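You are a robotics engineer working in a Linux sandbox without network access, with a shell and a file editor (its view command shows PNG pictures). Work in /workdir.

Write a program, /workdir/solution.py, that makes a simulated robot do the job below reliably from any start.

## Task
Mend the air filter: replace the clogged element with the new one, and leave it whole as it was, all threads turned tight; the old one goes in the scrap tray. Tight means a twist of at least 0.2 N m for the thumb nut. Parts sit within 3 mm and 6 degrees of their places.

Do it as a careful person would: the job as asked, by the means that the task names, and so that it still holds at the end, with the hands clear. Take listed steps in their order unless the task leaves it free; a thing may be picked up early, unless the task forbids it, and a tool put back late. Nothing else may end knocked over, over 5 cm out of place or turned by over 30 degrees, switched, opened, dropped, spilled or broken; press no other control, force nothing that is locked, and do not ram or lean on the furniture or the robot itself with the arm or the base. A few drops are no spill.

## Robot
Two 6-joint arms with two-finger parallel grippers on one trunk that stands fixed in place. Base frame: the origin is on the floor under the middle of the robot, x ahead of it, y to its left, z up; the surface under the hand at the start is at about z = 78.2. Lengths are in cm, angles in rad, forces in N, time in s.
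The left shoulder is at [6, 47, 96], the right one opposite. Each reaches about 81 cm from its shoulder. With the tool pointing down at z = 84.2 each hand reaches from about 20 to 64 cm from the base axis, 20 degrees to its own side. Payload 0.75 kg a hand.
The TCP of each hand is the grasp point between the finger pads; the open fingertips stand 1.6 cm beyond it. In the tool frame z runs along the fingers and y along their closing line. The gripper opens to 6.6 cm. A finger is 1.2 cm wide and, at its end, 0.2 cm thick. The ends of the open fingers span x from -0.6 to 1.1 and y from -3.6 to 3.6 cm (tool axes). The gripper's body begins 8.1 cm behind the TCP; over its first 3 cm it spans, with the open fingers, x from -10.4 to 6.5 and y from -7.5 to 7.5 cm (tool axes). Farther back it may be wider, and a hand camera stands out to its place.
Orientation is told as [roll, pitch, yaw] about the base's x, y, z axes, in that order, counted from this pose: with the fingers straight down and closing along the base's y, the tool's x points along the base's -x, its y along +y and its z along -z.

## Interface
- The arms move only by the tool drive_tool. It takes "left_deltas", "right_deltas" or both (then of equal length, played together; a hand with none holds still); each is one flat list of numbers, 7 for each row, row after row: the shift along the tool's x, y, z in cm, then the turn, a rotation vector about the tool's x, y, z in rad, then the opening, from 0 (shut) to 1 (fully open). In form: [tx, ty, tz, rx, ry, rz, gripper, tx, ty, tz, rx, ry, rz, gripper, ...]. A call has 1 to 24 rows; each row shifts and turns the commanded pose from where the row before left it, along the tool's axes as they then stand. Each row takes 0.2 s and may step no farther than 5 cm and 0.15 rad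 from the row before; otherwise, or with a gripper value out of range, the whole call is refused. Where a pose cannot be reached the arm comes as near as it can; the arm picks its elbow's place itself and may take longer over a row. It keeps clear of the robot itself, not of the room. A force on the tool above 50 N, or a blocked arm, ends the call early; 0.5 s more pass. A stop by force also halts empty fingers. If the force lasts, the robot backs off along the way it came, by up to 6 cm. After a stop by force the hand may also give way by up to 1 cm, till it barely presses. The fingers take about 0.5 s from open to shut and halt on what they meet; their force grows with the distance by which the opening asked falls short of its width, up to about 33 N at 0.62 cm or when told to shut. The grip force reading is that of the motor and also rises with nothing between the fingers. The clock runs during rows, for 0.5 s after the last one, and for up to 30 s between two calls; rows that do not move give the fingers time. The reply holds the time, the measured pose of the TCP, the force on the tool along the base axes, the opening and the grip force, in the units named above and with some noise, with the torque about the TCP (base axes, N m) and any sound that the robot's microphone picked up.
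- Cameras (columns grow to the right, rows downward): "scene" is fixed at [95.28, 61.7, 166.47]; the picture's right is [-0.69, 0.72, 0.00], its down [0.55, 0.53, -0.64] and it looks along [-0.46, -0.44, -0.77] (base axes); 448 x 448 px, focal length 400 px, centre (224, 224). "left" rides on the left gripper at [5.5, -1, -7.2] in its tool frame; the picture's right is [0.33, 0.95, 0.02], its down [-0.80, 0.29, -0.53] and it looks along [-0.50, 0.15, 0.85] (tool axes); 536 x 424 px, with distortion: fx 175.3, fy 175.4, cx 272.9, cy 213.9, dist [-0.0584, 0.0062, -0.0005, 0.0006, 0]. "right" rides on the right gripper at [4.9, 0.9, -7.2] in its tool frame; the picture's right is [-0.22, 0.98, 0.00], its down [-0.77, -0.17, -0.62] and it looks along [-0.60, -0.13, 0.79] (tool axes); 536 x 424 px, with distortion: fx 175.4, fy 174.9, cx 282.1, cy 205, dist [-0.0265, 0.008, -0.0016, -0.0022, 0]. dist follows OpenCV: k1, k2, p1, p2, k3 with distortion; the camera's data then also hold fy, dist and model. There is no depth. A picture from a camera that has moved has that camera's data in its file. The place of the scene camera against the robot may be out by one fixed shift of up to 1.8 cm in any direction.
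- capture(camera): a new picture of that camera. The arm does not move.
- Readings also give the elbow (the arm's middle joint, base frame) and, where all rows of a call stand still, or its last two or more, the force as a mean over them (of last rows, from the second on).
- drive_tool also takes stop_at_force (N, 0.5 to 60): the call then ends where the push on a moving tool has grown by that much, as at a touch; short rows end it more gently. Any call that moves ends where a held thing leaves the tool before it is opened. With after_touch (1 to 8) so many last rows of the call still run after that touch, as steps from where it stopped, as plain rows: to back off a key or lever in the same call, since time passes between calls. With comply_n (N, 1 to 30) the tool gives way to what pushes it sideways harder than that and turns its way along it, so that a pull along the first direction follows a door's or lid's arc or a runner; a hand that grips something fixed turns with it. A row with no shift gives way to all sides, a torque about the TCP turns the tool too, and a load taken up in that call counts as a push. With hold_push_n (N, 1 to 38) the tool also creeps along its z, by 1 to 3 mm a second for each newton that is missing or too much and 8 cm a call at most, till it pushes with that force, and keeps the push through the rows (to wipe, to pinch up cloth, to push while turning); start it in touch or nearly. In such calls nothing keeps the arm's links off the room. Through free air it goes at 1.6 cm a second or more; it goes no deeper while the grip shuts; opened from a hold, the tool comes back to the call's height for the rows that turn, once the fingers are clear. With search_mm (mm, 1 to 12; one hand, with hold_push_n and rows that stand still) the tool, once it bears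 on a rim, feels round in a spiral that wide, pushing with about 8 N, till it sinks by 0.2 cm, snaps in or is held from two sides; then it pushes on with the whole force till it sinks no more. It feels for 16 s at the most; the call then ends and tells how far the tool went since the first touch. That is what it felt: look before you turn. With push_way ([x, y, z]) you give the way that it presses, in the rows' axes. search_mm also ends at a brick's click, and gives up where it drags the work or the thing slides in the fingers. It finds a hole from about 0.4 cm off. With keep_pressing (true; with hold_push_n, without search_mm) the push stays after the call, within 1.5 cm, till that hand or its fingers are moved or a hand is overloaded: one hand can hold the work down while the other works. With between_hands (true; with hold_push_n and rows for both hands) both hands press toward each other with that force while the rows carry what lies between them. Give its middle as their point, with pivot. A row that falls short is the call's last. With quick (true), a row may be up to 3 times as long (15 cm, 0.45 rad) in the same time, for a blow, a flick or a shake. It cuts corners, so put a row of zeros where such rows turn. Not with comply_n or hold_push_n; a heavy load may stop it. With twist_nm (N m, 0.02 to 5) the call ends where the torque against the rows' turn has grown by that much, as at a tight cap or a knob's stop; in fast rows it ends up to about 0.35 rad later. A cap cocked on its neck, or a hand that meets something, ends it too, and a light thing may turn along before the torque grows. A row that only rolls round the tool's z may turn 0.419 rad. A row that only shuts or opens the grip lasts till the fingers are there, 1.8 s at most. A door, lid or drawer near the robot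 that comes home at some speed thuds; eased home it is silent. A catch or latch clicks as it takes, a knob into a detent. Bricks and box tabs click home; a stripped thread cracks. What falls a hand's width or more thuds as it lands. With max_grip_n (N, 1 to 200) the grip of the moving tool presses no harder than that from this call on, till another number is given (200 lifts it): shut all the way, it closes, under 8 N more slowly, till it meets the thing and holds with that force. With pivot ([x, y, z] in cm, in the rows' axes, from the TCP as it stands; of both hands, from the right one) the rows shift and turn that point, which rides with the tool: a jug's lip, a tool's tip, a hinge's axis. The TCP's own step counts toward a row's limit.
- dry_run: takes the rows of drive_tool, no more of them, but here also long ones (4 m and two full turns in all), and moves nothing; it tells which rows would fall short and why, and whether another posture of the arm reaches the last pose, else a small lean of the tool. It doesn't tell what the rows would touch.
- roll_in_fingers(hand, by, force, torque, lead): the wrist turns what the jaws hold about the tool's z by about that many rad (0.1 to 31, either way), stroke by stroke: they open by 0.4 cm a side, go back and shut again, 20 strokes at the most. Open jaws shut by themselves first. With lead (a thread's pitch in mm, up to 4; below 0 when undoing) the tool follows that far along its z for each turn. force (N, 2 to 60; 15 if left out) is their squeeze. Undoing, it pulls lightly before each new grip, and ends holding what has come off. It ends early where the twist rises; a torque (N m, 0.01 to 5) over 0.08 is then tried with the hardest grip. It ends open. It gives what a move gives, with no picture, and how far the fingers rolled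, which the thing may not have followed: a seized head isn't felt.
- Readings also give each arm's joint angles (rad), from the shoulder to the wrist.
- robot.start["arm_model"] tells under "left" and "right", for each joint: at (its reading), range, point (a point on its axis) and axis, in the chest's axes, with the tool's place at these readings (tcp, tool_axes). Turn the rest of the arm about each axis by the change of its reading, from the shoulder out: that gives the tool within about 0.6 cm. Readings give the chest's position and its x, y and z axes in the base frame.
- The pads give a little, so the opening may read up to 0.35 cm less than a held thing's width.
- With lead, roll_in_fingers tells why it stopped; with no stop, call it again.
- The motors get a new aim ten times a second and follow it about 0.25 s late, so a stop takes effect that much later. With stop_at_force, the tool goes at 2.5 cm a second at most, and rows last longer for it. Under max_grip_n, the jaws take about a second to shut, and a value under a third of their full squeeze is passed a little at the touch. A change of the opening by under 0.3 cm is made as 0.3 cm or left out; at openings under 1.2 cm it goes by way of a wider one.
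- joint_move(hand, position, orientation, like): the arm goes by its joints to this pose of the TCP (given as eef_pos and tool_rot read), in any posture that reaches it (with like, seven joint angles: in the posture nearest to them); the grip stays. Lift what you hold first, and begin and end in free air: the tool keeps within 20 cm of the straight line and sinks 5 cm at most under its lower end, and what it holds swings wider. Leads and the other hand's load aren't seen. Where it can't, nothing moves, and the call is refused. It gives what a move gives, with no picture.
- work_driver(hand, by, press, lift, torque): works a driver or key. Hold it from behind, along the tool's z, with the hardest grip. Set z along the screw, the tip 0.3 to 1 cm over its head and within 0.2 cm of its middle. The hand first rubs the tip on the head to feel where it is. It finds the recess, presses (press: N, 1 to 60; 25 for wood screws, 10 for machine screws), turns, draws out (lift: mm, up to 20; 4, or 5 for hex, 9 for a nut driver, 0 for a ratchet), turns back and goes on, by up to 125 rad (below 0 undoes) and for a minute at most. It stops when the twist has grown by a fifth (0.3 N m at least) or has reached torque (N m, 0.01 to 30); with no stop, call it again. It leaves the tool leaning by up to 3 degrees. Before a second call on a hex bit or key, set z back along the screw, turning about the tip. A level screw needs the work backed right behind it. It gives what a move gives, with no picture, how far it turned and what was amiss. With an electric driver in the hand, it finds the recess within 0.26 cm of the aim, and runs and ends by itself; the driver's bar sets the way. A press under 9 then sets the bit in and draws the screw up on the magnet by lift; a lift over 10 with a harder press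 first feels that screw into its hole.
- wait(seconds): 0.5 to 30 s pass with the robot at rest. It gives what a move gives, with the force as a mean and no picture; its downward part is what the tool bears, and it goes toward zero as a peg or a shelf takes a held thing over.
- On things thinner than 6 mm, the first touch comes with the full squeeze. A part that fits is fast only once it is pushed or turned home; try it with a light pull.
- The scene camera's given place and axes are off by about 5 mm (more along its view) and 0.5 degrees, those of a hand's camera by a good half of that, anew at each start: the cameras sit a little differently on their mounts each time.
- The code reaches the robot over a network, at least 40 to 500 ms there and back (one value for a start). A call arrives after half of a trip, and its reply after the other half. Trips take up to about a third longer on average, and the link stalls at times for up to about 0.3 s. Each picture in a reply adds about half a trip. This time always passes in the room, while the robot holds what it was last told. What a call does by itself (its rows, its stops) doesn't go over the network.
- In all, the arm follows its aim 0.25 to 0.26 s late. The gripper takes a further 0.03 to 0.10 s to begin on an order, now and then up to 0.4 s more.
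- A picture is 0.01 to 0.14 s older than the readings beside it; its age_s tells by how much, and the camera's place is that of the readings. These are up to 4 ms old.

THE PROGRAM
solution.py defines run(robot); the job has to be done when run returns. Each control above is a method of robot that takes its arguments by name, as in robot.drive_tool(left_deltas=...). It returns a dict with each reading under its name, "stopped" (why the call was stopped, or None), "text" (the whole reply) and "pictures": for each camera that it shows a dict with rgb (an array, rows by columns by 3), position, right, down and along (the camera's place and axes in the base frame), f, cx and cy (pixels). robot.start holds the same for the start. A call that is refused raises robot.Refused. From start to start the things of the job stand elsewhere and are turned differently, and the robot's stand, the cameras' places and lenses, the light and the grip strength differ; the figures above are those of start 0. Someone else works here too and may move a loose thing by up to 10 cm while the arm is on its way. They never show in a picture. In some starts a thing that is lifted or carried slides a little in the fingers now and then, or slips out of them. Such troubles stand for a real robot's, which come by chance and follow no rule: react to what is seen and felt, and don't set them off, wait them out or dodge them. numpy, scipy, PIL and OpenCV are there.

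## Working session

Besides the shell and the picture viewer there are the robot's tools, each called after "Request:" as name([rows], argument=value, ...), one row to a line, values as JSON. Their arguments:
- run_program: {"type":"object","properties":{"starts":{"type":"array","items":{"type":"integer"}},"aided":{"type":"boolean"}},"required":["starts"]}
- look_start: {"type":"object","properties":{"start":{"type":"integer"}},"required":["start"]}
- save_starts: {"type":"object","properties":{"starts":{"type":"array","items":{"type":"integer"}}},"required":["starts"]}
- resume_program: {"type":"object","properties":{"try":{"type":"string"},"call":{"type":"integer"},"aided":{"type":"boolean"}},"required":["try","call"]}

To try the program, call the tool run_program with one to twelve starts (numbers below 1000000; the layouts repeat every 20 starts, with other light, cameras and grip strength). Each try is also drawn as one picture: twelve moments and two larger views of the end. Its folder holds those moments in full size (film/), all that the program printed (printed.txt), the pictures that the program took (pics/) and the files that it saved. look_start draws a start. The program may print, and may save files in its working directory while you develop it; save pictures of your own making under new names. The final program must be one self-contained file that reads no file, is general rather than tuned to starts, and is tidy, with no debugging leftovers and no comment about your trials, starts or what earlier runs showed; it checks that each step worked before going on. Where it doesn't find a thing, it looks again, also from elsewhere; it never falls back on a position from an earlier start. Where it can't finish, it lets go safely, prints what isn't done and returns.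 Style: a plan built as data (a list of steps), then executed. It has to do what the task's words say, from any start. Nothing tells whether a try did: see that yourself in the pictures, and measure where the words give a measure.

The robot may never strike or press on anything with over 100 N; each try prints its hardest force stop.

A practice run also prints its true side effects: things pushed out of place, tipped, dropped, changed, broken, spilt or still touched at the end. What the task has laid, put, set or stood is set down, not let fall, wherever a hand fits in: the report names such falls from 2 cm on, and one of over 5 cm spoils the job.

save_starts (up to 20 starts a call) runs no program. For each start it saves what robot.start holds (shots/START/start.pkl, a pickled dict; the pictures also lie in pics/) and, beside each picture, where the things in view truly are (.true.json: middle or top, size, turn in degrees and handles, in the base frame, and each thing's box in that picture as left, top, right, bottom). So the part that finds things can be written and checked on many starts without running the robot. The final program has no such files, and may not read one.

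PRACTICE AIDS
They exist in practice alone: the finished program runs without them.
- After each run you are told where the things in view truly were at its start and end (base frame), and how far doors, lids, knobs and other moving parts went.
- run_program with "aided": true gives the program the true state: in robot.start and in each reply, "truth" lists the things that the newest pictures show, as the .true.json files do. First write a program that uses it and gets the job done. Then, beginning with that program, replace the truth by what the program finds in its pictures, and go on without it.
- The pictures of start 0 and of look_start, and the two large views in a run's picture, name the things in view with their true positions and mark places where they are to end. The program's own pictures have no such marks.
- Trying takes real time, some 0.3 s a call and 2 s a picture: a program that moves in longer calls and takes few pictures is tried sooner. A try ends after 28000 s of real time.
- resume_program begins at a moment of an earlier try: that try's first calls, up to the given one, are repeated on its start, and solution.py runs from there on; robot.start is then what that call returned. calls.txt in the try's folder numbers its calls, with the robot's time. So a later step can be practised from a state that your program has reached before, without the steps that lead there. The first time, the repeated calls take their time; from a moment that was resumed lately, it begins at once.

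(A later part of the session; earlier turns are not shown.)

View /workdir/runs/036_start113/film.png

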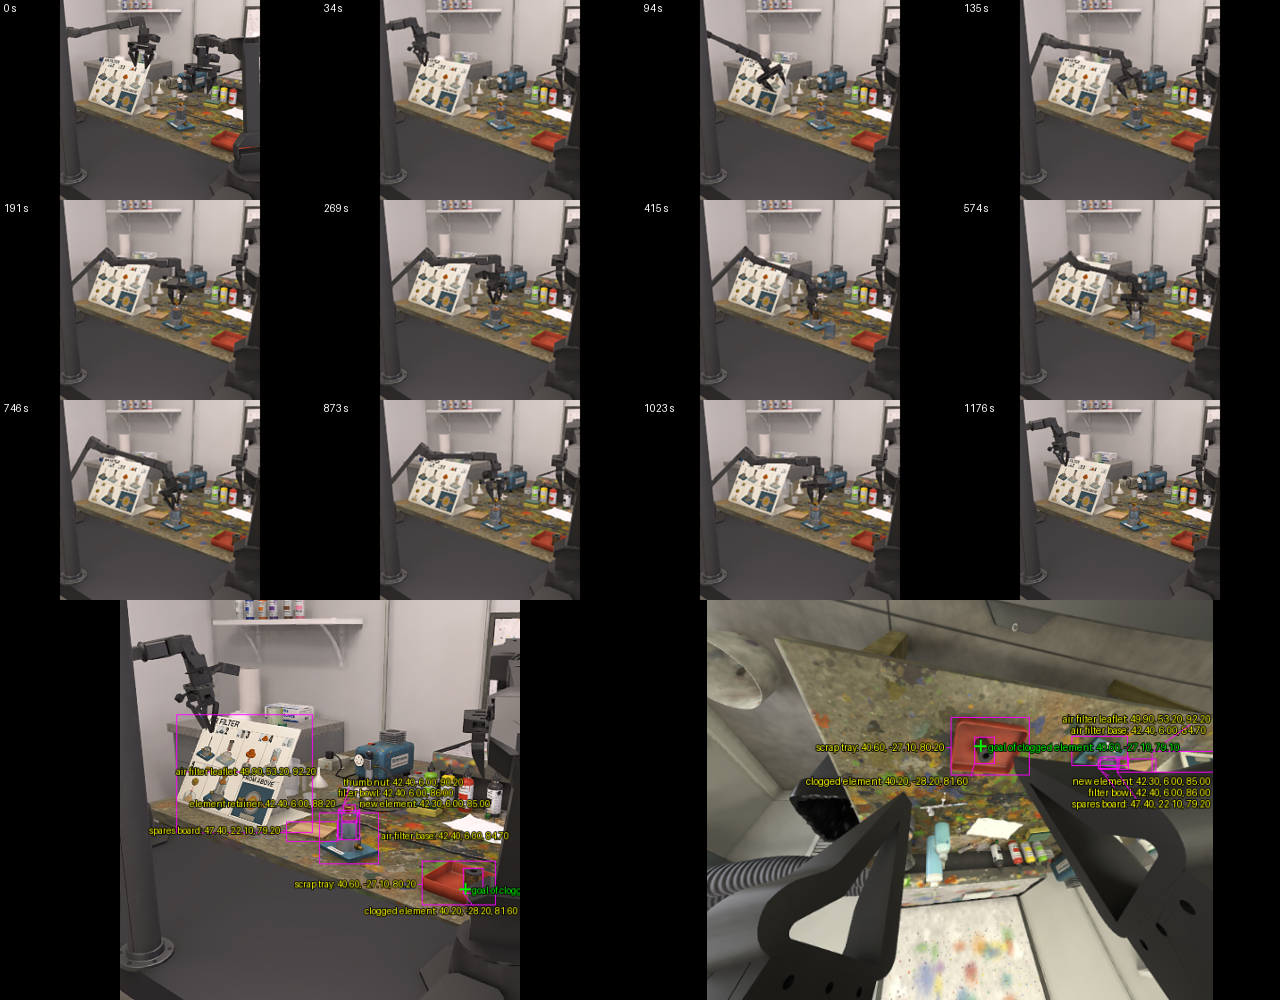

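View /workdir/runs/036_start108/film.png

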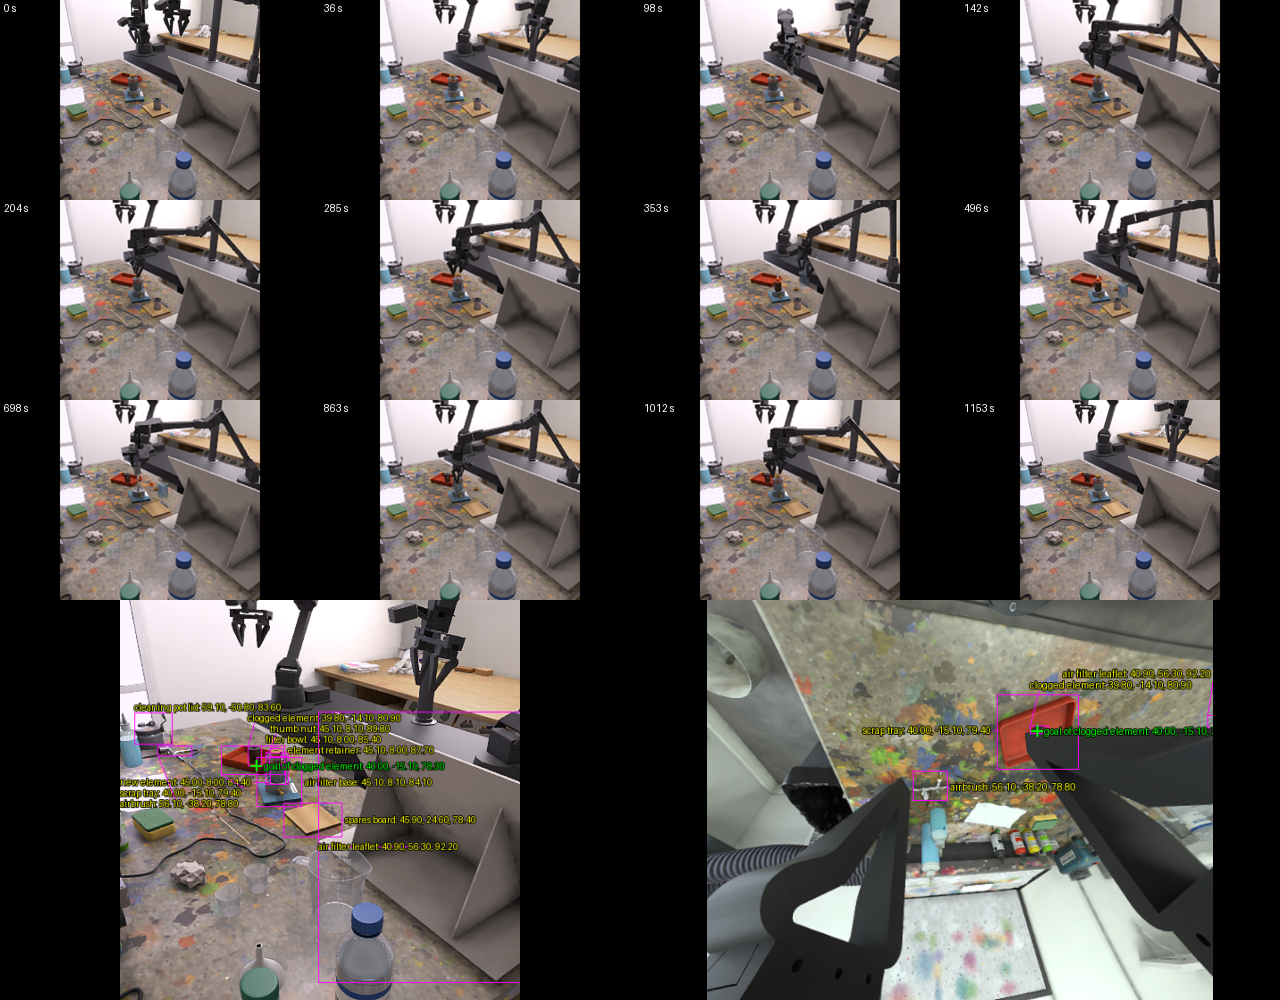

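Request:
run_program(starts=[116,117,118,119,120,121,122,123])

```text
start 116: the program ran to its end; ended at 927 s after 638 calls; force stops 0; side effects: none; picture: runs/037_start116/film.png
truly, at the start (base frame, cm): air filter base middle [40.5, 8.6, 85.1], turned -120.0 degrees; new element middle [41.3, 25.9, 82.4], turned -136.0 degrees; element retainer middle [40.5, 8.6, 88.8], turned -120.0 degrees; filter bowl middle [40.5, 8.6, 86.5], turned -120.0 degrees; thumb nut middle [40.5, 8.6, 91.0], turned 53.0 degrees; clogged element middle [40.5, 8.6, 85.4], turned -120.0 degrees; scrap top [30.6, -12.0, 79.2], turned -90.0 degrees; spares board middle [36.8, 24.7, 79.3], turned -122.0 degrees; scrap tray middle [30.6, -12.0, 80.2], turned -90.0 degrees; used cotton swab middle [58.8, 25.8, 79.0], turned -86.0 degrees; mixing cup middle [55.8, 46.5, 80.9], turned -49.0 degrees; air filter leaflet middle [37.6, 60.5, 92.5], turned -92.0 degrees; air hose middle [63.4, 16.2, 79.7]; airbrush needle stop middle [54.9, -23.3, 79.4], turned to 0.0 degrees (shut 0.0, open 360.0); used paper wad middle [73.2, 38.5, 80.2]; airbrush middle [54.3, -29.8, 79.7], turned -84.0 degrees
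truly, at the end (base frame, cm): air filter base middle [40.1, 9.0, 85.1], turned -121.0 degrees; new element middle [40.0, 8.9, 85.4], turned -64.0 degrees; element retainer middle [40.0, 9.0, 88.8], turned -1.0 degrees; filter bowl middle [40.0, 8.9, 86.5], turned -127.0 degrees; thumb nut middle [40.1, 9.0, 90.9], turned -137.0 degrees; clogged element middle [30.5, -12.0, 81.8], turned -71.0 degrees; scrap top [30.5, -12.0, 79.2], turned -90.0 degrees; air filter leaflet middle [37.6, 60.5, 92.5], turned -92.0 degrees; spares board middle [36.7, 24.7, 79.3], turned -121.0 degrees; scrap tray middle [30.5, -12.0, 80.2], turned -90.0 degrees; mixing cup middle [55.8, 46.5, 80.9], turned -49.0 degrees; airbrush middle [54.3, -29.8, 79.7], turned -84.0 degrees; airbrush needle stop middle [54.9, -23.3, 79.4], turned to 0.0 degrees (shut 0.0, open 360.0)
truly, parts that move: airbrush needle stop turns from 0 (shut) to 360 (open) degrees: 0 at the start, 0 to 0 on the way, 0 at the end; airbrush air button slides from 0 (shut) to 2 (open) mm: -0 at the start, -0 to -0 on the way, -0 at the end
find the filter, the new element and the tray
unscrew the thumb nut
lay the thumb nut aside
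lay the bowl aside
lay the retainer aside
  the left arm stopped: stopped (left hand): the held thing left the tool; the commanded pose is now the measured one
  the retainer slipped out of the fingers
put the clogged element in the scrap tray
fit the new element
fit the retainer
fit the bowl
put the thumb nut on
  the thumb nut slipped out of the fingers
tighten the thumb nut
  twisted with 0.42 N m
take the hands clear
The filter is mended.

start 117: the program ran to its end; ended at 950 s after 753 calls; force stops 0; side effects: none; picture: runs/037_start117/film.png
truly, at the start (base frame, cm): air filter base middle [44.6, -3.4, 84.8], turned -48.0 degrees; new element middle [42.2, 20.3, 81.5], turned -14.0 degrees; element retainer middle [44.6, -3.4, 88.5], turned -48.0 degrees; filter bowl middle [44.6, -3.4, 86.2], turned -48.0 degrees; thumb nut middle [44.6, -3.4, 90.7], turned -68.0 degrees; clogged element middle [44.6, -3.4, 85.1], turned -48.0 degrees; scrap top [35.5, -28.3, 78.9], turned -93.0 degrees; scrap tray middle [35.5, -28.3, 80.0], turned -93.0 degrees; spares board middle [47.7, 13.4, 79.0], turned -101.0 degrees; airbrush needle stop middle [60.7, -38.5, 79.1], turned to 0.0 degrees (shut 0.0, open 360.0); airbrush middle [59.9, -45.0, 79.4], turned -86.0 degrees
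truly, at the end (base frame, cm): air filter base middle [44.6, -3.4, 84.8], turned -48.0 degrees; new element middle [44.6, -3.5, 85.1], turned 162.0 degrees; element retainer middle [44.6, -3.4, 88.5], turned 154.0 degrees; filter bowl middle [44.7, -3.4, 86.2], turned -122.0 degrees; thumb nut middle [44.6, -3.4, 90.6], turned 121.0 degrees; clogged element middle [35.3, -26.8, 81.5], turned 77.0 degrees; scrap top [35.5, -28.3, 78.9], turned -93.0 degrees; air filter leaflet middle [42.9, 46.7, 91.1], turned -91.0 degrees; scrap tray middle [35.5, -28.3, 80.0], turned -93.0 degrees; spares board middle [47.7, 13.4, 79.0], turned -101.0 degrees
truly, parts that move: airbrush needle stop turns from 0 (shut) to 360 (open) degrees: 0 at the start, 0 to 0 on the way, 0 at the end; airbrush air button slides from 0 (shut) to 2 (open) mm: -0 at the start, -0 to -0 on the way, -0 at the end
find the filter, the new element and the tray
unscrew the thumb nut
lay the thumb nut aside
lay the bowl aside
lay the retainer aside
put the clogged element in the scrap tray
fit the new element
fit the retainer
fit the bowl
put the thumb nut on
tighten the thumb nut
  twisted with 0.42 N m
take the hands clear
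The filter is mended.

start 118: the program ran to its end; ended at 928 s after 728 calls; force stops 0; side effects: none; picture: runs/037_start118/film.png
truly, at the start (base frame, cm): air filter base middle [42.1, 4.2, 84.7], turned -53.0 degrees; new element middle [45.7, 17.9, 82.1], turned -149.0 degrees; element retainer middle [42.1, 4.2, 88.2], turned -53.0 degrees; filter bowl middle [42.1, 4.2, 86.0], turned -53.0 degrees; thumb nut middle [42.1, 4.2, 90.1], turned -53.0 degrees; clogged element middle [42.1, 4.2, 84.9], turned -53.0 degrees; scrap top [37.5, -25.2, 79.2], turned -116.0 degrees; scrap tray middle [37.5, -25.2, 80.3], turned -116.0 degrees; spares board middle [45.5, 19.8, 79.2], turned -89.0 degrees; airbrush needle stop middle [59.6, -32.6, 79.3], turned to 0.0 degrees (shut 0.0, open 360.0)
truly, at the end (base frame, cm): air filter base middle [41.9, 4.2, 84.7], turned -55.0 degrees; new element middle [41.8, 4.1, 84.9], turned 132.0 degrees; element retainer middle [41.9, 4.2, 88.2], turned 37.0 degrees; filter bowl middle [41.9, 4.1, 86.0], turned -74.0 degrees; thumb nut middle [41.9, 4.2, 90.1], turned 48.0 degrees; clogged element middle [37.5, -25.4, 81.6], turned 119.0 degrees; scrap top [37.5, -25.2, 79.2], turned -116.0 degrees; air filter leaflet middle [39.3, 52.4, 92.9], turned -83.0 degrees; scrap tray middle [37.5, -25.2, 80.3], turned -116.0 degrees; spares board middle [45.5, 19.8, 79.2], turned -89.0 degrees
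truly, parts that move: airbrush needle stop turns from 0 (shut) to 360 (open) degrees: 0 at the start, 0 to 0 on the way, 0 at the end; airbrush air button slides from 0 (shut) to 2 (open) mm: -0 at the start, -0 to -0 on the way, -0 at the end
find the filter, the new element and the tray
unscrew the thumb nut
lay the thumb nut aside
lay the bowl aside
lay the retainer aside
put the clogged element in the scrap tray
fit the new element
fit the retainer
fit the bowl
put the thumb nut on
tighten the thumb nut
  twisted with 0.43 N m
take the hands clear
The filter is mended.

start 119: the program ran to its end; ended at 882 s after 639 calls; force stops 0; side effects: none; picture: runs/037_start119/film.png
truly, at the start (base frame, cm): air filter base middle [37.9, -3.3, 85.0], turned -73.0 degrees; new element middle [41.8, 22.0, 82.3], turned -162.0 degrees; element retainer middle [37.9, -3.3, 88.5], turned -73.0 degrees; filter bowl middle [37.9, -3.3, 86.3], turned -73.0 degrees; thumb nut middle [37.9, -3.3, 90.6], turned -70.0 degrees; clogged element middle [37.9, -3.3, 85.2], turned -73.0 degrees; scrap top [38.8, -19.0, 79.3], turned -83.0 degrees; scrap tray middle [38.8, -19.0, 80.5], turned -83.0 degrees; spares board middle [37.6, 25.6, 79.4], turned -67.0 degrees; airbrush needle stop middle [57.0, -29.6, 79.5], turned to 0.0 degrees (shut 0.0, open 360.0)
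truly, at the end (base frame, cm): air filter base middle [37.4, -3.5, 85.0], turned -72.0 degrees; new element middle [37.4, -3.5, 85.2], turned 105.0 degrees; element retainer middle [37.4, -3.5, 88.5], turned 175.0 degrees; filter bowl middle [37.5, -3.5, 86.3], turned -33.0 degrees; thumb nut middle [37.4, -3.5, 90.5], turned -113.0 degrees; clogged element middle [38.8, -18.8, 81.8], turned 79.0 degrees; scrap top [38.8, -19.0, 79.3], turned -83.0 degrees; air filter leaflet middle [43.5, 57.7, 92.7], turned -85.0 degrees; spares board middle [37.6, 25.6, 79.4], turned -67.0 degrees; scrap tray middle [38.8, -19.0, 80.5], turned -83.0 degrees; airbrush middle [56.0, -36.1, 79.8], turned -87.0 degrees; airbrush needle stop middle [57.0, -29.6, 79.5], turned to 0.0 degrees (shut 0.0, open 360.0)
truly, parts that move: airbrush needle stop turns from 0 (shut) to 360 (open) degrees: 0 at the start, 0 to 0 on the way, 0 at the end; airbrush air button slides from 0 (shut) to 2 (open) mm: -0 at the start, -0 to -0 on the way, -0 at the end; airbrush paint lever turns from 0 (shut) to 22 (open) degrees: -0 at the start, -0 to -0 on the way, -0 at the end; paint mixer shaft turns from 0 (shut) to 360 (open) degrees: 0 at the start, 0 to 0 on the way, 0 at the end
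find the filter, the new element and the tray
unscrew the thumb nut
lay the thumb nut aside
lay the bowl aside
lay the retainer aside
put the clogged element in the scrap tray
fit the new element
fit the retainer
fit the bowl
put the thumb nut on
tighten the thumb nut
  twisted with 0.44 N m
take the hands clear
The filter is mended.

start 120: the program ran to its end; ended at 883 s after 660 calls; force stops 0; side effects: none; picture: runs/037_start120/film.png
truly, at the start (base frame, cm): air filter base middle [46.9, -10.9, 84.3], turned -80.0 degrees; new element middle [37.7, 13.9, 81.6], turned -164.0 degrees; element retainer middle [46.9, -10.9, 87.9], turned -80.0 degrees; filter bowl middle [46.9, -10.9, 85.6], turned -80.0 degrees; thumb nut middle [46.9, -10.9, 89.9], turned -80.0 degrees; clogged element middle [46.9, -10.9, 84.6], turned -80.0 degrees; scrap top [41.7, -28.2, 78.6], turned -126.0 degrees; spares board middle [35.7, 16.1, 78.7], turned -92.0 degrees; used cotton swab middle [65.0, 12.5, 78.4], turned -84.0 degrees; scrap tray middle [41.7, -28.2, 79.6], turned -126.0 degrees; air hose middle [68.2, 2.2, 79.1]; air filter leaflet middle [38.8, 49.0, 91.4], turned -94.0 degrees
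truly, at the end (base frame, cm): air filter base middle [46.8, -11.1, 84.3], turned -78.0 degrees; new element middle [46.8, -11.1, 84.6], turned -154.0 degrees; element retainer middle [46.8, -11.1, 87.9], turned -6.0 degrees; filter bowl middle [46.8, -11.1, 85.6], turned -46.0 degrees; thumb nut middle [46.8, -11.1, 89.9], turned 5.0 degrees; clogged element middle [41.8, -28.0, 81.1], turned 27.0 degrees; scrap top [41.7, -28.2, 78.6], turned -126.0 degrees; air filter leaflet middle [38.8, 49.0, 91.4], turned -94.0 degrees; scrap tray middle [41.7, -28.2, 79.6], turned -126.0 degrees; spares board middle [35.7, 16.1, 78.7], turned -92.0 degrees
truly, parts that move: airbrush needle stop turns from 0 (shut) to 360 (open) degrees: 0 at the start, 0 to 0 on the way, 0 at the end; airbrush air button slides from 0 (shut) to 2 (open) mm: -0 at the start, -0 to -0 on the way, -0 at the end
find the filter, the new element and the tray
unscrew the thumb nut
lay the thumb nut aside
lay the bowl aside
lay the retainer aside
put the clogged element in the scrap tray
fit the new element
fit the retainer
fit the bowl
put the thumb nut on
tighten the thumb nut
  twisted with 0.40 N m
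take the hands clear
The filter is mended.

start 121: the program ran to its end; ended at 872 s after 655 calls; force stops 0; side effects: none; picture: runs/037_start121/film.png
truly, at the start (base frame, cm): air filter base middle [39.5, -9.3, 84.4], turned -46.0 degrees; new element middle [46.9, 15.7, 81.8], turned -92.0 degrees; element retainer middle [39.5, -9.3, 87.9], turned -46.0 degrees; filter bowl middle [39.5, -9.3, 85.6], turned -46.0 degrees; thumb nut middle [39.5, -9.3, 89.9], turned -110.0 degrees; clogged element middle [39.5, -9.3, 84.6], turned -46.0 degrees; scrap top [41.0, -37.0, 78.8], turned -74.0 degrees; spares board middle [46.7, 12.9, 78.8], turned -145.0 degrees; scrap tray middle [41.0, -37.0, 80.0], turned -74.0 degrees; air hose middle [66.7, -2.3, 79.2]; used cotton swab middle [67.2, 6.5, 78.6], turned -93.0 degrees; airbrush needle stop middle [57.7, -41.8, 78.9], turned to 0.0 degrees (shut 0.0, open 360.0); airbrush middle [56.3, -48.2, 79.2], turned -91.0 degrees; air filter leaflet middle [46.9, 45.3, 92.6], turned -94.0 degrees
truly, at the end (base frame, cm): air filter base middle [39.0, -9.5, 84.4], turned -49.0 degrees; new element middle [39.0, -9.5, 84.6], turned 173.0 degrees; element retainer middle [39.0, -9.5, 87.9], turned -52.0 degrees; filter bowl middle [39.0, -9.5, 85.6], turned 14.0 degrees; thumb nut middle [39.0, -9.5, 89.8], turned -58.0 degrees; clogged element middle [41.3, -37.2, 81.3], turned -140.0 degrees; scrap top [41.0, -36.9, 78.8], turned -74.0 degrees; air filter leaflet middle [46.9, 45.3, 92.6], turned -94.0 degrees; scrap tray middle [41.0, -36.9, 80.0], turned -74.0 degrees; airbrush needle stop middle [57.7, -41.8, 78.9], turned to 0.0 degrees (shut 0.0, open 360.0)
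truly, parts that move: airbrush needle stop turns from 0 (shut) to 360 (open) degrees: 0 at the start, 0 to 0 on the way, 0 at the end; airbrush air button slides from 0 (shut) to 2 (open) mm: -0 at the start, -0 to -0 on the way, -0 at the end; airbrush paint lever turns from 0 (shut) to 22 (open) degrees: -0 at the start, -0 to -0 on the way, -0 at the end
find the filter, the new element and the tray
unscrew the thumb nut
lay the thumb nut aside
lay the bowl aside
lay the retainer aside
put the clogged element in the scrap tray
fit the new element
fit the retainer
fit the bowl
put the thumb nut on
tighten the thumb nut
  twisted with 0.41 N m
take the hands clear
The filter is mended.

start 122: the program ran to its end; ended at 959 s after 746 calls; force stops 0; side effects: none; picture: runs/037_start122/film.png
truly, at the start (base frame, cm): air filter base middle [42.3, 2.9, 83.7], turned -104.0 degrees; new element middle [41.7, 21.7, 81.0], turned -153.0 degrees; element retainer middle [42.3, 2.9, 87.3], turned -104.0 degrees; filter bowl middle [42.3, 2.9, 85.0], turned -104.0 degrees; thumb nut middle [42.3, 2.9, 89.4], turned -104.0 degrees; clogged element middle [42.3, 2.9, 84.0], turned -104.0 degrees; scrap top [44.9, -18.4, 77.9], turned -98.0 degrees; scrap tray middle [44.9, -18.4, 79.0], turned -98.0 degrees; spares board middle [40.1, 19.7, 78.0], turned -89.0 degrees; air filter leaflet middle [41.4, 50.5, 91.0], turned -81.0 degrees; airbrush needle stop middle [60.7, -32.1, 78.1], turned to 0.0 degrees (shut 0.0, open 360.0); used cotton swab middle [62.8, 17.1, 77.7], turned -84.0 degrees
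truly, at the end (base frame, cm): air filter base middle [41.9, 3.3, 83.7], turned -107.0 degrees; new element middle [41.9, 3.3, 84.0], turned 27.0 degrees; element retainer middle [41.9, 3.3, 87.3], turned 29.0 degrees; filter bowl middle [41.9, 3.3, 85.0], turned 152.0 degrees; thumb nut middle [41.9, 3.3, 89.4], turned 147.0 degrees; clogged element middle [43.8, -18.7, 80.4], turned -136.0 degrees; scrap top [45.0, -18.4, 77.9], turned -98.0 degrees; air filter leaflet middle [41.4, 50.5, 91.0], turned -81.0 degrees; spares board middle [40.1, 19.7, 78.0], turned -89.0 degrees; scrap tray middle [45.0, -18.4, 79.0], turned -98.0 degrees
truly, parts that move: airbrush needle stop turns from 0 (shut) to 360 (open) degrees: 0 at the start, 0 to 0 on the way, 0 at the end
find the filter, the new element and the tray
unscrew the thumb nut
lay the thumb nut aside
lay the bowl aside
lay the retainer aside
put the clogged element in the scrap tray
fit the new element
  the new element is not where it was
fit the retainer
fit the bowl
put the thumb nut on
tighten the thumb nut
  twisted with 0.45 N m
take the hands clear
The filter is mended.

start 123: the program ran to its end; ended at 1026 s after 623 calls; force stops 0; side effects: none; picture: runs/037_start123/film.png
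truly, at the start (base frame, cm): air filter base middle [37.9, 10.4, 84.7], turned -27.0 degrees; new element middle [39.0, 32.8, 82.0], turned 95.0 degrees; element retainer middle [37.9, 10.4, 88.2], turned -27.0 degrees; filter bowl middle [37.9, 10.4, 86.0], turned -27.0 degrees; thumb nut middle [37.9, 10.4, 90.2], turned -27.0 degrees; clogged element middle [37.9, 10.4, 84.9], turned -27.0 degrees; scrap top [41.9, -10.1, 79.1], turned -99.0 degrees; scrap tray middle [41.9, -10.1, 80.2], turned -99.0 degrees; spares board middle [35.5, 31.7, 79.1], turned -75.0 degrees; air filter leaflet middle [42.1, 65.3, 91.8], turned -78.0 degrees; mixing cup middle [60.4, 51.1, 80.7], turned -82.0 degrees; used cotton swab middle [64.4, 31.2, 78.8], turned -81.0 degrees
truly, at the end (base frame, cm): air filter base middle [37.6, 10.7, 84.7], turned -28.0 degrees; new element middle [37.7, 10.7, 84.9], turned 67.0 degrees; element retainer middle [37.6, 10.7, 88.2], turned -125.0 degrees; filter bowl middle [37.7, 10.7, 86.0], turned -27.0 degrees; thumb nut middle [37.6, 10.7, 90.2], turned -70.0 degrees; clogged element middle [42.0, -10.3, 81.5], turned -165.0 degrees; scrap top [42.0, -10.2, 79.1], turned -99.0 degrees; spares board middle [35.5, 31.7, 79.1], turned -75.0 degrees; air filter leaflet middle [42.1, 65.3, 91.8], turned -78.0 degrees; scrap tray middle [42.0, -10.2, 80.2], turned -99.0 degrees
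truly, parts that move: airbrush needle stop turns from 0 (shut) to 360 (open) degrees: 0 at the start, 0 to 0 on the way, 0 at the end; airbrush air button slides from 0 (shut) to 2 (open) mm: -0 at the start, -0 to -0 on the way, -0 at the end
find the filter, the new element and the tray
unscrew the thumb nut
lay the thumb nut aside
lay the bowl aside
lay the retainer aside
put the clogged element in the scrap tray
fit the new element
fit the retainer
fit the bowl
put the thumb nut on
tighten the thumb nut
  twisted with 0.38 N m
take the hands clear
The filter is mended.
```

Request:
run_program(starts=[124,125,126,127,146,144,133,128])

```text
start 124: the program ran to its end; ended at 1095 s after 744 calls; force stops 0; side effects: none; picture: runs/038_start124/film.png
truly, at the start (base frame, cm): air filter base middle [43.6, 1.6, 84.3], turned -127.0 degrees; new element middle [37.8, 23.5, 81.5], turned -38.0 degrees; element retainer middle [43.6, 1.6, 87.8], turned -127.0 degrees; filter bowl middle [43.6, 1.6, 85.6], turned -127.0 degrees; thumb nut middle [43.6, 1.6, 89.8], turned -127.0 degrees; clogged element middle [43.6, 1.6, 84.5], turned -127.0 degrees; scrap top [52.0, -17.4, 78.6], turned -101.0 degrees; scrap tray middle [52.0, -17.4, 79.7], turned -101.0 degrees; spares board middle [42.5, 24.0, 78.6], turned -43.0 degrees; airbrush needle stop middle [66.7, -27.9, 78.8], turned to 0.0 degrees (shut 0.0, open 360.0)
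truly, at the end (base frame, cm): air filter base middle [40.4, 4.6, 84.3], turned -124.0 degrees; new element middle [40.4, 4.6, 84.5], turned -150.0 degrees; element retainer middle [40.4, 4.6, 87.8], turned -90.0 degrees; filter bowl middle [40.4, 4.5, 85.6], turned -129.0 degrees; thumb nut middle [40.4, 4.6, 89.8], turned 42.0 degrees; clogged element middle [51.5, -17.6, 81.1], turned -90.0 degrees; scrap top [52.0, -17.4, 78.6], turned -101.0 degrees; air filter leaflet middle [42.8, 56.3, 92.1], turned -81.0 degrees; spares board middle [42.5, 24.0, 78.6], turned -43.0 degrees
truly, parts that move: airbrush needle stop turns from 0 (shut) to 360 (open) degrees: 0 at the start, 0 to 0 on the way, 0 at the end; airbrush air button slides from 0 (shut) to 2 (open) mm: -0 at the start, -0 to -0 on the way, -0 at the end
find the filter, the new element and the tray
unscrew the thumb nut
lay the thumb nut aside
lay the bowl aside
lay the retainer aside
put the clogged element in the scrap tray
fit the new element
fit the retainer
fit the bowl
put the thumb nut on
tighten the thumb nut
  the fingers slid off the thumb nut
  twisted with 0.52 N m
take the hands clear
The filter is mended.

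start 125: the program ran to its end; ended at 1031 s after 624 calls; force stops 0; side effects: none; picture: runs/038_start125/film.png
truly, at the start (base frame, cm): air filter base middle [34.3, 11.6, 84.6], turned -112.0 degrees; new element middle [42.0, 24.1, 81.9], turned 45.0 degrees; element retainer middle [34.3, 11.6, 88.1], turned -112.0 degrees; filter bowl middle [34.3, 11.6, 85.9], turned -112.0 degrees; thumb nut middle [34.3, 11.6, 90.2], turned -86.0 degrees; clogged element middle [34.3, 11.6, 84.8], turned -112.0 degrees; scrap top [41.4, -13.0, 79.0], turned -83.0 degrees; spares board middle [39.6, 26.9, 79.1], turned -98.0 degrees; scrap tray middle [41.4, -13.0, 80.2], turned -83.0 degrees; air filter leaflet middle [42.5, 57.6, 92.2], turned -102.0 degrees; mixing cup middle [62.0, 44.0, 80.6], turned -70.0 degrees; used cotton swab middle [62.2, 21.5, 78.8], turned -89.0 degrees; air hose middle [65.5, 12.0, 79.5]
truly, at the end (base frame, cm): air filter base middle [34.3, 11.6, 84.6], turned -113.0 degrees; new element middle [34.3, 11.6, 84.8], turned 1.0 degrees; element retainer middle [34.3, 11.6, 88.1], turned 91.0 degrees; filter bowl middle [34.2, 11.6, 85.9], turned 18.0 degrees; thumb nut middle [34.3, 11.6, 90.1], turned 96.0 degrees; clogged element middle [41.6, -13.0, 81.5], turned -40.0 degrees; scrap top [41.4, -13.0, 79.0], turned -83.0 degrees; air filter leaflet middle [42.5, 57.6, 92.2], turned -102.0 degrees; spares board middle [39.6, 26.9, 79.1], turned -98.0 degrees; scrap tray middle [41.4, -13.0, 80.2], turned -83.0 degrees; airbrush middle [55.0, -33.8, 79.5], turned -87.0 degrees; airbrush needle stop middle [56.0, -27.4, 79.2], turned to 0.0 degrees (shut 0.0, open 360.0)
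truly, parts that move: airbrush needle stop turns from 0 (shut) to 360 (open) degrees: 0 at the start, 0 to 0 on the way, 0 at the end; airbrush air button slides from 0 (shut) to 2 (open) mm: -0 at the start, -0 to -0 on the way, -0 at the end; paint mixer shaft turns from 0 (shut) to 360 (open) degrees: -0 at the start, -0 to -0 on the way, -0 at the end
find the filter, the new element and the tray
unscrew the thumb nut
lay the thumb nut aside
lay the bowl aside
lay the retainer aside
put the clogged element in the scrap tray
fit the new element
fit the retainer
fit the bowl
put the thumb nut on
tighten the thumb nut
  twisted with 0.36 N m
take the hands clear
The filter is mended.

start 126: the program ran to its end; ended at 1005 s after 689 calls; force stops 0; side effects: none; picture: runs/038_start126/film.png
truly, at the start (base frame, cm): air filter base middle [46.5, 6.6, 84.5], turned -63.0 degrees; new element middle [48.4, 24.0, 81.8], turned -82.0 degrees; element retainer middle [46.5, 6.6, 88.1], turned -63.0 degrees; filter bowl middle [46.5, 6.6, 85.8], turned -63.0 degrees; thumb nut middle [46.5, 6.6, 90.2], turned -63.0 degrees; clogged element middle [46.5, 6.6, 84.8], turned -63.0 degrees; scrap top [49.2, -16.4, 78.7], turned -77.0 degrees; scrap tray middle [49.2, -16.4, 79.7], turned -77.0 degrees; spares board middle [48.4, 22.9, 78.8], turned -86.0 degrees
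truly, at the end (base frame, cm): air filter base middle [46.4, 6.6, 84.5], turned -59.0 degrees; new element middle [46.5, 6.6, 84.8], turned -128.0 degrees; element retainer middle [46.4, 6.6, 88.1], turned -161.0 degrees; filter bowl middle [46.5, 6.6, 85.8], turned -110.0 degrees; thumb nut middle [46.4, 6.6, 90.2], turned 100.0 degrees; clogged element middle [49.3, -16.0, 81.2], turned -32.0 degrees; scrap top [49.2, -16.4, 78.7], turned -77.0 degrees; air filter leaflet middle [41.3, 58.1, 92.4], turned -79.0 degrees; spares board middle [48.4, 22.9, 78.8], turned -86.0 degrees; scrap tray middle [49.2, -16.4, 79.7], turned -77.0 degrees
truly, parts that move: airbrush needle stop turns from 0 (shut) to 360 (open) degrees: 0 at the start, 0 to 0 on the way, 0 at the end; airbrush air button slides from 0 (shut) to 2 (open) mm: -0 at the start, -0 to -0 on the way, -0 at the end
find the filter, the new element and the tray
unscrew the thumb nut
lay the thumb nut aside
lay the bowl aside
lay the retainer aside
put the clogged element in the scrap tray
fit the new element
fit the retainer
fit the bowl
put the thumb nut on
tighten the thumb nut
  the left arm stopped: it does not get to the height
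  twisted with 0.40 N m
take the hands clear
The filter is mended.

start 127: the program ran to its end; ended at 1031 s after 735 calls; force stops 0; side effects: none; picture: runs/038_start127/film.png
truly, at the start (base frame, cm): air filter base middle [47.9, 5.2, 83.4], turned -78.0 degrees; new element middle [58.1, 25.4, 80.6], turned -155.0 degrees; element retainer middle [47.9, 5.2, 87.1], turned -78.0 degrees; filter bowl middle [47.9, 5.2, 84.8], turned -78.0 degrees; thumb nut middle [47.9, 5.2, 89.4], turned 27.0 degrees; clogged element middle [47.9, 5.2, 83.7], turned -78.0 degrees; scrap top [48.3, -22.5, 77.5], turned -100.0 degrees; scrap tray middle [48.3, -22.5, 78.6], turned -100.0 degrees
truly, at the end (base frame, cm): air filter base middle [45.4, 7.5, 83.4], turned -81.0 degrees; new element middle [45.5, 7.5, 83.7], turned 151.0 degrees; element retainer middle [45.5, 7.5, 87.1], turned -122.0 degrees; filter bowl middle [45.4, 7.4, 84.8], turned -171.0 degrees; thumb nut middle [45.4, 7.5, 89.2], turned 88.0 degrees; clogged element middle [48.6, -22.5, 80.1], turned 7.0 degrees; scrap top [48.3, -22.5, 77.5], turned -100.0 degrees; scrap tray middle [48.3, -22.5, 78.6], turned -100.0 degrees
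truly, parts that move: airbrush needle stop turns from 0 (shut) to 360 (open) degrees: 0 at the start, 0 to 0 on the way, 0 at the end; airbrush paint lever turns from 0 (shut) to 22 (open) degrees: -0 at the start, -0 to -0 on the way, -0 at the end; airbrush air button slides from 0 (shut) to 2 (open) mm: -0 at the start, -0 to -0 on the way, -0 at the end
find the filter, the new element and the tray
unscrew the thumb nut
lay the thumb nut aside
lay the bowl aside
lay the retainer aside
put the clogged element in the scrap tray
fit the new element
fit the retainer
fit the bowl
put the thumb nut on
tighten the thumb nut
  twisted with 0.41 N m
take the hands clear
The filter is mended.

start 146: the program ran to its end; ended at 895 s after 636 calls; force stops 0; side effects: none; picture: runs/038_start146/film.png
truly, at the start (base frame, cm): air filter base middle [46.4, 6.6, 84.5], turned -63.0 degrees; new element middle [48.4, 24.0, 81.8], turned -82.0 degrees; element retainer middle [46.4, 6.6, 88.1], turned -63.0 degrees; filter bowl middle [46.4, 6.6, 85.8], turned -63.0 degrees; thumb nut middle [46.4, 6.6, 90.2], turned -63.0 degrees; clogged element middle [46.4, 6.6, 84.8], turned -63.0 degrees; scrap top [49.2, -16.4, 78.7], turned -77.0 degrees; scrap tray middle [49.2, -16.4, 79.7], turned -77.0 degrees; spares board middle [48.4, 22.9, 78.8], turned -86.0 degrees
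truly, at the end (base frame, cm): air filter base middle [46.4, 6.7, 84.5], turned -63.0 degrees; new element middle [46.4, 6.7, 84.8], turned -122.0 degrees; element retainer middle [46.4, 6.7, 88.1], turned -102.0 degrees; filter bowl middle [46.4, 6.7, 85.8], turned 130.0 degrees; thumb nut middle [46.4, 6.7, 90.2], turned -41.0 degrees; clogged element middle [49.5, -17.3, 81.2], turned -30.0 degrees; scrap top [49.2, -16.4, 78.7], turned -77.0 degrees; air filter leaflet middle [41.3, 58.1, 92.4], turned -79.0 degrees; spares board middle [48.4, 22.9, 78.8], turned -86.0 degrees; scrap tray middle [49.2, -16.4, 79.7], turned -77.0 degrees
truly, parts that move: airbrush needle stop turns from 0 (shut) to 360 (open) degrees: 0 at the start, 0 to 0 on the way, 0 at the end; airbrush air button slides from 0 (shut) to 2 (open) mm: -0 at the start, -0 to -0 on the way, -0 at the end
find the filter, the new element and the tray
unscrew the thumb nut
lay the thumb nut aside
lay the bowl aside
lay the retainer aside
put the clogged element in the scrap tray
fit the new element
fit the retainer
fit the bowl
put the thumb nut on
tighten the thumb nut
  twisted with 0.41 N m
take the hands clear
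The filter is mended.

start 144: the program ran to its end; ended at 1071 s after 882 calls; force stops 0; side effects: none; picture: runs/038_start144/film.png
truly, at the start (base frame, cm): air filter base middle [43.6, 1.6, 84.3], turned -127.0 degrees; new element middle [37.8, 23.5, 81.5], turned -38.0 degrees; element retainer middle [43.6, 1.6, 87.8], turned -127.0 degrees; filter bowl middle [43.6, 1.6, 85.6], turned -127.0 degrees; thumb nut middle [43.6, 1.6, 89.8], turned -127.0 degrees; clogged element middle [43.6, 1.6, 84.5], turned -127.0 degrees; scrap top [52.0, -17.4, 78.6], turned -101.0 degrees; spares board middle [42.5, 24.0, 78.6], turned -43.0 degrees; scrap tray middle [52.0, -17.4, 79.7], turned -101.0 degrees; used cotton swab middle [64.1, 21.3, 78.4], turned -79.0 degrees; air hose middle [67.2, 11.9, 79.1]; airbrush needle stop middle [66.7, -27.9, 78.8], turned to 0.0 degrees (shut 0.0, open 360.0)
truly, at the end (base frame, cm): air filter base middle [41.3, 3.5, 84.3], turned -133.0 degrees; new element middle [41.3, 3.5, 84.5], turned 78.0 degrees; element retainer middle [41.3, 3.4, 87.8], turned -120.0 degrees; filter bowl middle [41.3, 3.5, 85.6], turned 138.0 degrees; thumb nut middle [41.3, 3.5, 89.8], turned -163.0 degrees; clogged element middle [52.0, -17.7, 81.1], turned -135.0 degrees; scrap top [52.0, -17.4, 78.6], turned -101.0 degrees; air filter leaflet middle [42.8, 56.3, 92.1], turned -81.0 degrees; spares board middle [42.5, 24.0, 78.6], turned -43.0 degrees
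truly, parts that move: airbrush needle stop turns from 0 (shut) to 360 (open) degrees: 0 at the start, 0 to 0 on the way, 0 at the end; airbrush air button slides from 0 (shut) to 2 (open) mm: -0 at the start, -0 to -0 on the way, -0 at the end
find the filter, the new element and the tray
unscrew the thumb nut
  the left arm stopped: it does not get to the height
lay the thumb nut aside
lay the bowl aside
lay the retainer aside
put the clogged element in the scrap tray
fit the new element
fit the retainer
fit the bowl
put the thumb nut on
  the thumb nut is not where it was
  the thumb nut does not go over the stud
tighten the thumb nut
  twisted with 0.46 N m
take the hands clear
The filter is mended.

start 133: the program ran to its end; ended at 847 s after 636 calls; force stops 0; side effects: none; picture: runs/038_start133/film.png
truly, at the start (base frame, cm): air filter base middle [44.3, 3.3, 84.7], turned -112.0 degrees; new element middle [47.6, 24.3, 82.1], turned -74.0 degrees; element retainer middle [44.3, 3.3, 88.2], turned -112.0 degrees; filter bowl middle [44.3, 3.3, 86.0], turned -112.0 degrees; thumb nut middle [44.3, 3.3, 90.5], turned -56.0 degrees; clogged element middle [44.3, 3.3, 85.0], turned -112.0 degrees; scrap top [40.6, -27.2, 79.1], turned -94.0 degrees; scrap tray middle [40.6, -27.2, 80.2], turned -94.0 degrees; spares board middle [47.4, 22.1, 79.2], turned -79.0 degrees; airbrush needle stop middle [61.9, -31.7, 79.3], turned to 0.0 degrees (shut 0.0, open 360.0)
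truly, at the end (base frame, cm): air filter base middle [42.8, 5.0, 84.7], turned -107.0 degrees; new element middle [42.8, 5.0, 85.0], turned -131.0 degrees; element retainer middle [42.8, 5.0, 88.2], turned -115.0 degrees; filter bowl middle [42.8, 5.0, 86.0], turned -155.0 degrees; thumb nut middle [42.8, 5.0, 90.2], turned -73.0 degrees; clogged element middle [40.5, -25.7, 81.6], turned 18.0 degrees; scrap top [40.6, -27.2, 79.1], turned -94.0 degrees; scrap tray middle [40.6, -27.2, 80.2], turned -94.0 degrees; air filter leaflet middle [49.9, 53.2, 92.2], turned -93.0 degrees; spares board middle [47.4, 22.1, 79.2], turned -79.0 degrees
truly, parts that move: airbrush needle stop turns from 0 (shut) to 360 (open) degrees: 0 at the start, 0 to 0 on the way, 0 at the end; airbrush paint lever turns from 0 (shut) to 22 (open) degrees: -0 at the start, -0 to -0 on the way, -0 at the end; airbrush air button slides from 0 (shut) to 2 (open) mm: -0 at the start, -0 to -0 on the way, -0 at the end
find the filter, the new element and the tray
unscrew the thumb nut
lay the thumb nut aside
lay the bowl aside
lay the retainer aside
put the clogged element in the scrap tray
fit the new element
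fit the retainer
fit the bowl
put the thumb nut on
tighten the thumb nut
  twisted with 0.40 N m
take the hands clear
The filter is mended.

start 128: the program ran to its end; ended at 1091 s after 645 calls; force stops 0; side effects: none; picture: runs/038_start128/film.png
truly, at the start (base frame, cm): air filter base middle [47.1, 6.1, 84.1], turned -116.0 degrees; new element middle [45.5, 25.2, 81.4], turned -108.0 degrees; element retainer middle [47.1, 6.1, 87.7], turned -116.0 degrees; filter bowl middle [47.1, 6.1, 85.5], turned -116.0 degrees; thumb nut middle [47.1, 6.1, 90.0], turned 160.0 degrees; clogged element middle [47.1, 6.1, 84.4], turned -116.0 degrees; scrap top [40.0, -15.1, 78.3], turned -65.0 degrees; scrap tray middle [40.0, -15.1, 79.4], turned -65.0 degrees; spares board middle [45.9, 24.6, 78.4], turned -96.0 degrees; air filter leaflet middle [40.9, 56.3, 92.2], turned -92.0 degrees; used cotton swab middle [63.1, 17.1, 78.2], turned -89.0 degrees; mixing cup middle [69.0, 39.4, 80.1], turned -84.0 degrees; airbrush needle stop middle [57.1, -31.8, 78.5], turned to 0.0 degrees (shut 0.0, open 360.0); measuring jug middle [62.8, 53.4, 83.8], turned -56.0 degrees; air hose middle [64.9, 7.6, 78.8]; airbrush middle [56.1, -38.2, 78.8], turned -86.0 degrees
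truly, at the end (base frame, cm): air filter base middle [45.0, 8.4, 84.1], turned -118.0 degrees; new element middle [45.1, 8.4, 84.4], turned 73.0 degrees; element retainer middle [45.0, 8.3, 87.7], turned -30.0 degrees; filter bowl middle [45.0, 8.3, 85.4], turned 176.0 degrees; thumb nut middle [45.0, 8.4, 89.8], turned -24.0 degrees; clogged element middle [39.9, -15.3, 80.9], turned -74.0 degrees; scrap top [40.0, -15.1, 78.3], turned -65.0 degrees; air filter leaflet middle [40.9, 56.3, 92.2], turned -92.0 degrees; spares board middle [45.9, 24.6, 78.4], turned -96.0 degrees; scrap tray middle [40.0, -15.1, 79.4], turned -65.0 degrees; cleaning pot lid middle [59.1, -50.8, 83.6], turned -87.0 degrees; airbrush middle [56.1, -38.2, 78.8], turned -86.0 degrees
truly, parts that move: airbrush needle stop turns from 0 (shut) to 360 (open) degrees: 0 at the start, 0 to 0 on the way, 0 at the end; airbrush air button slides from 0 (shut) to 2 (open) mm: -0 at the start, -0 to -0 on the way, -0 at the end
find the filter, the new element and the tray
unscrew the thumb nut
lay the thumb nut aside
lay the bowl aside
lay the retainer aside
put the clogged element in the scrap tray
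fit the new element
fit the retainer
fit the bowl
put the thumb nut on
tighten the thumb nut
  twisted with 0.38 N m
take the hands clear
The filter is mended.
```

```bash
cd /workdir && ls runs/038_start124 && ls runs/038_start124/pics | tail -30 | tr '\n' ' ' && wc -l runs/038_start124/calls.txt && tail -95 runs/038_start124/calls.txt | cut -c1-220
```

```text
calls.txt
film
film.png
pics
printed.txt
solution.py
728_left.json 728_left.png 731_left.json 731_left.png 734_left.json 734_left.png 737_left.json 737_left.png 740_left.json 740_left.png 743_left.json 743_left.png 746_left.json 746_left.png 769_left.json 769_left.png 771_left.json 771_left.png 773_left.json 773_left.png 787_left.json 787_left.png 789_left.json 789_left.png 791_left.json 791_left.png 795_left.json 795_left.png 798_left.json 798_left.png 743 runs/038_start124/calls.txt
649 960.8 s drive_tool
650 961.9 s drive_tool
651 963.0 s drive_tool
652 964.2 s drive_tool
653 969.1 s drive_tool
654 973.9 s drive_tool
655 977.3 s drive_tool
656 982.0 s drive_tool
657 983.1 s drive_tool
658 984.8 s drive_tool
659 986.9 s joint_move
660 988.3 s drive_tool
661 988.5 s capture
662 991.3 s joint_move
663 992.2 s drive_tool
664 992.7 s capture
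665 994.7 s joint_move
666 995.8 s drive_tool
667 996.0 s capture
668 998.2 s joint_move
669 999.1 s drive_tool
670 999.4 s capture
671 1001.6 s joint_move
672 1002.7 s drive_tool
673 1002.9 s capture
674 1005.0 s joint_move
675 1006.0 s drive_tool
676 1006.3 s capture
677 1009.0 s joint_move
678 1009.9 s drive_tool
679 1010.2 s capture
680 1013.0 s joint_move
681 1014.0 s drive_tool
682 1014.3 s capture
683 1015.5 s joint_move
684 1016.5 s drive_tool
685 1016.7 s capture
686 1019.5 s joint_move
687 1020.5 s drive_tool
688 1020.7 s capture
689 1025.1 s joint_move
690 1026.2 s drive_tool
691 1026.4 s capture
692 1028.3 s drive_tool
693 1029.8 s drive_tool
694 1031.0 s drive_tool
695 1032.1 s drive_tool
696 1033.7 s drive_tool
697 1034.9 s drive_tool
698 1036.1 s drive_tool
699 1037.3 s drive_tool
700 1038.4 s drive_tool
701 1039.8 s drive_tool
702 1041.0 s drive_tool
703 1042.5 s drive_tool
704 1043.7 s drive_tool
705 1044.8 s drive_tool
706 1046.0 s drive_tool
707 1047.1 s drive_tool
708 1048.3 s drive_tool
709 1049.4 s drive_tool
710 1050.6 s drive_tool
711 1051.7 s drive_tool
712 1052.8 s drive_tool
713 1053.1 s capture
714 1055.4 s drive_tool
715 1055.7 s capture
716 1058.2 s drive_tool
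717 1058.5 s capture
718 1060.5 s drive_tool
719 1061.7 s drive_tool
720 1062.8 s drive_tool
721 1064.0 s drive_tool
722 1065.8 s drive_tool
723 1066.9 s drive_tool
724 1069.3 s drive_tool
725 1070.6 s drive_tool
726 1071.8 s drive_tool
727 1072.9 s drive_tool
728 1074.1 s drive_tool
729 1075.4 s drive_tool
730 1076.6 s drive_tool
731 1076.9 s capture
732 1079.2 s drive_tool
733 1079.5 s capture
734 1082.0 s drive_tool
735 1082.2 s capture
736 1084.4 s drive_tool
737 1086.4 s joint_move
738 1087.5 s drive_tool
739 1087.8 s capture
740 1090.7 s joint_move
741 1091.7 s drive_tool
742 1092.0 s capture
743 1094.7 s joint_move
```

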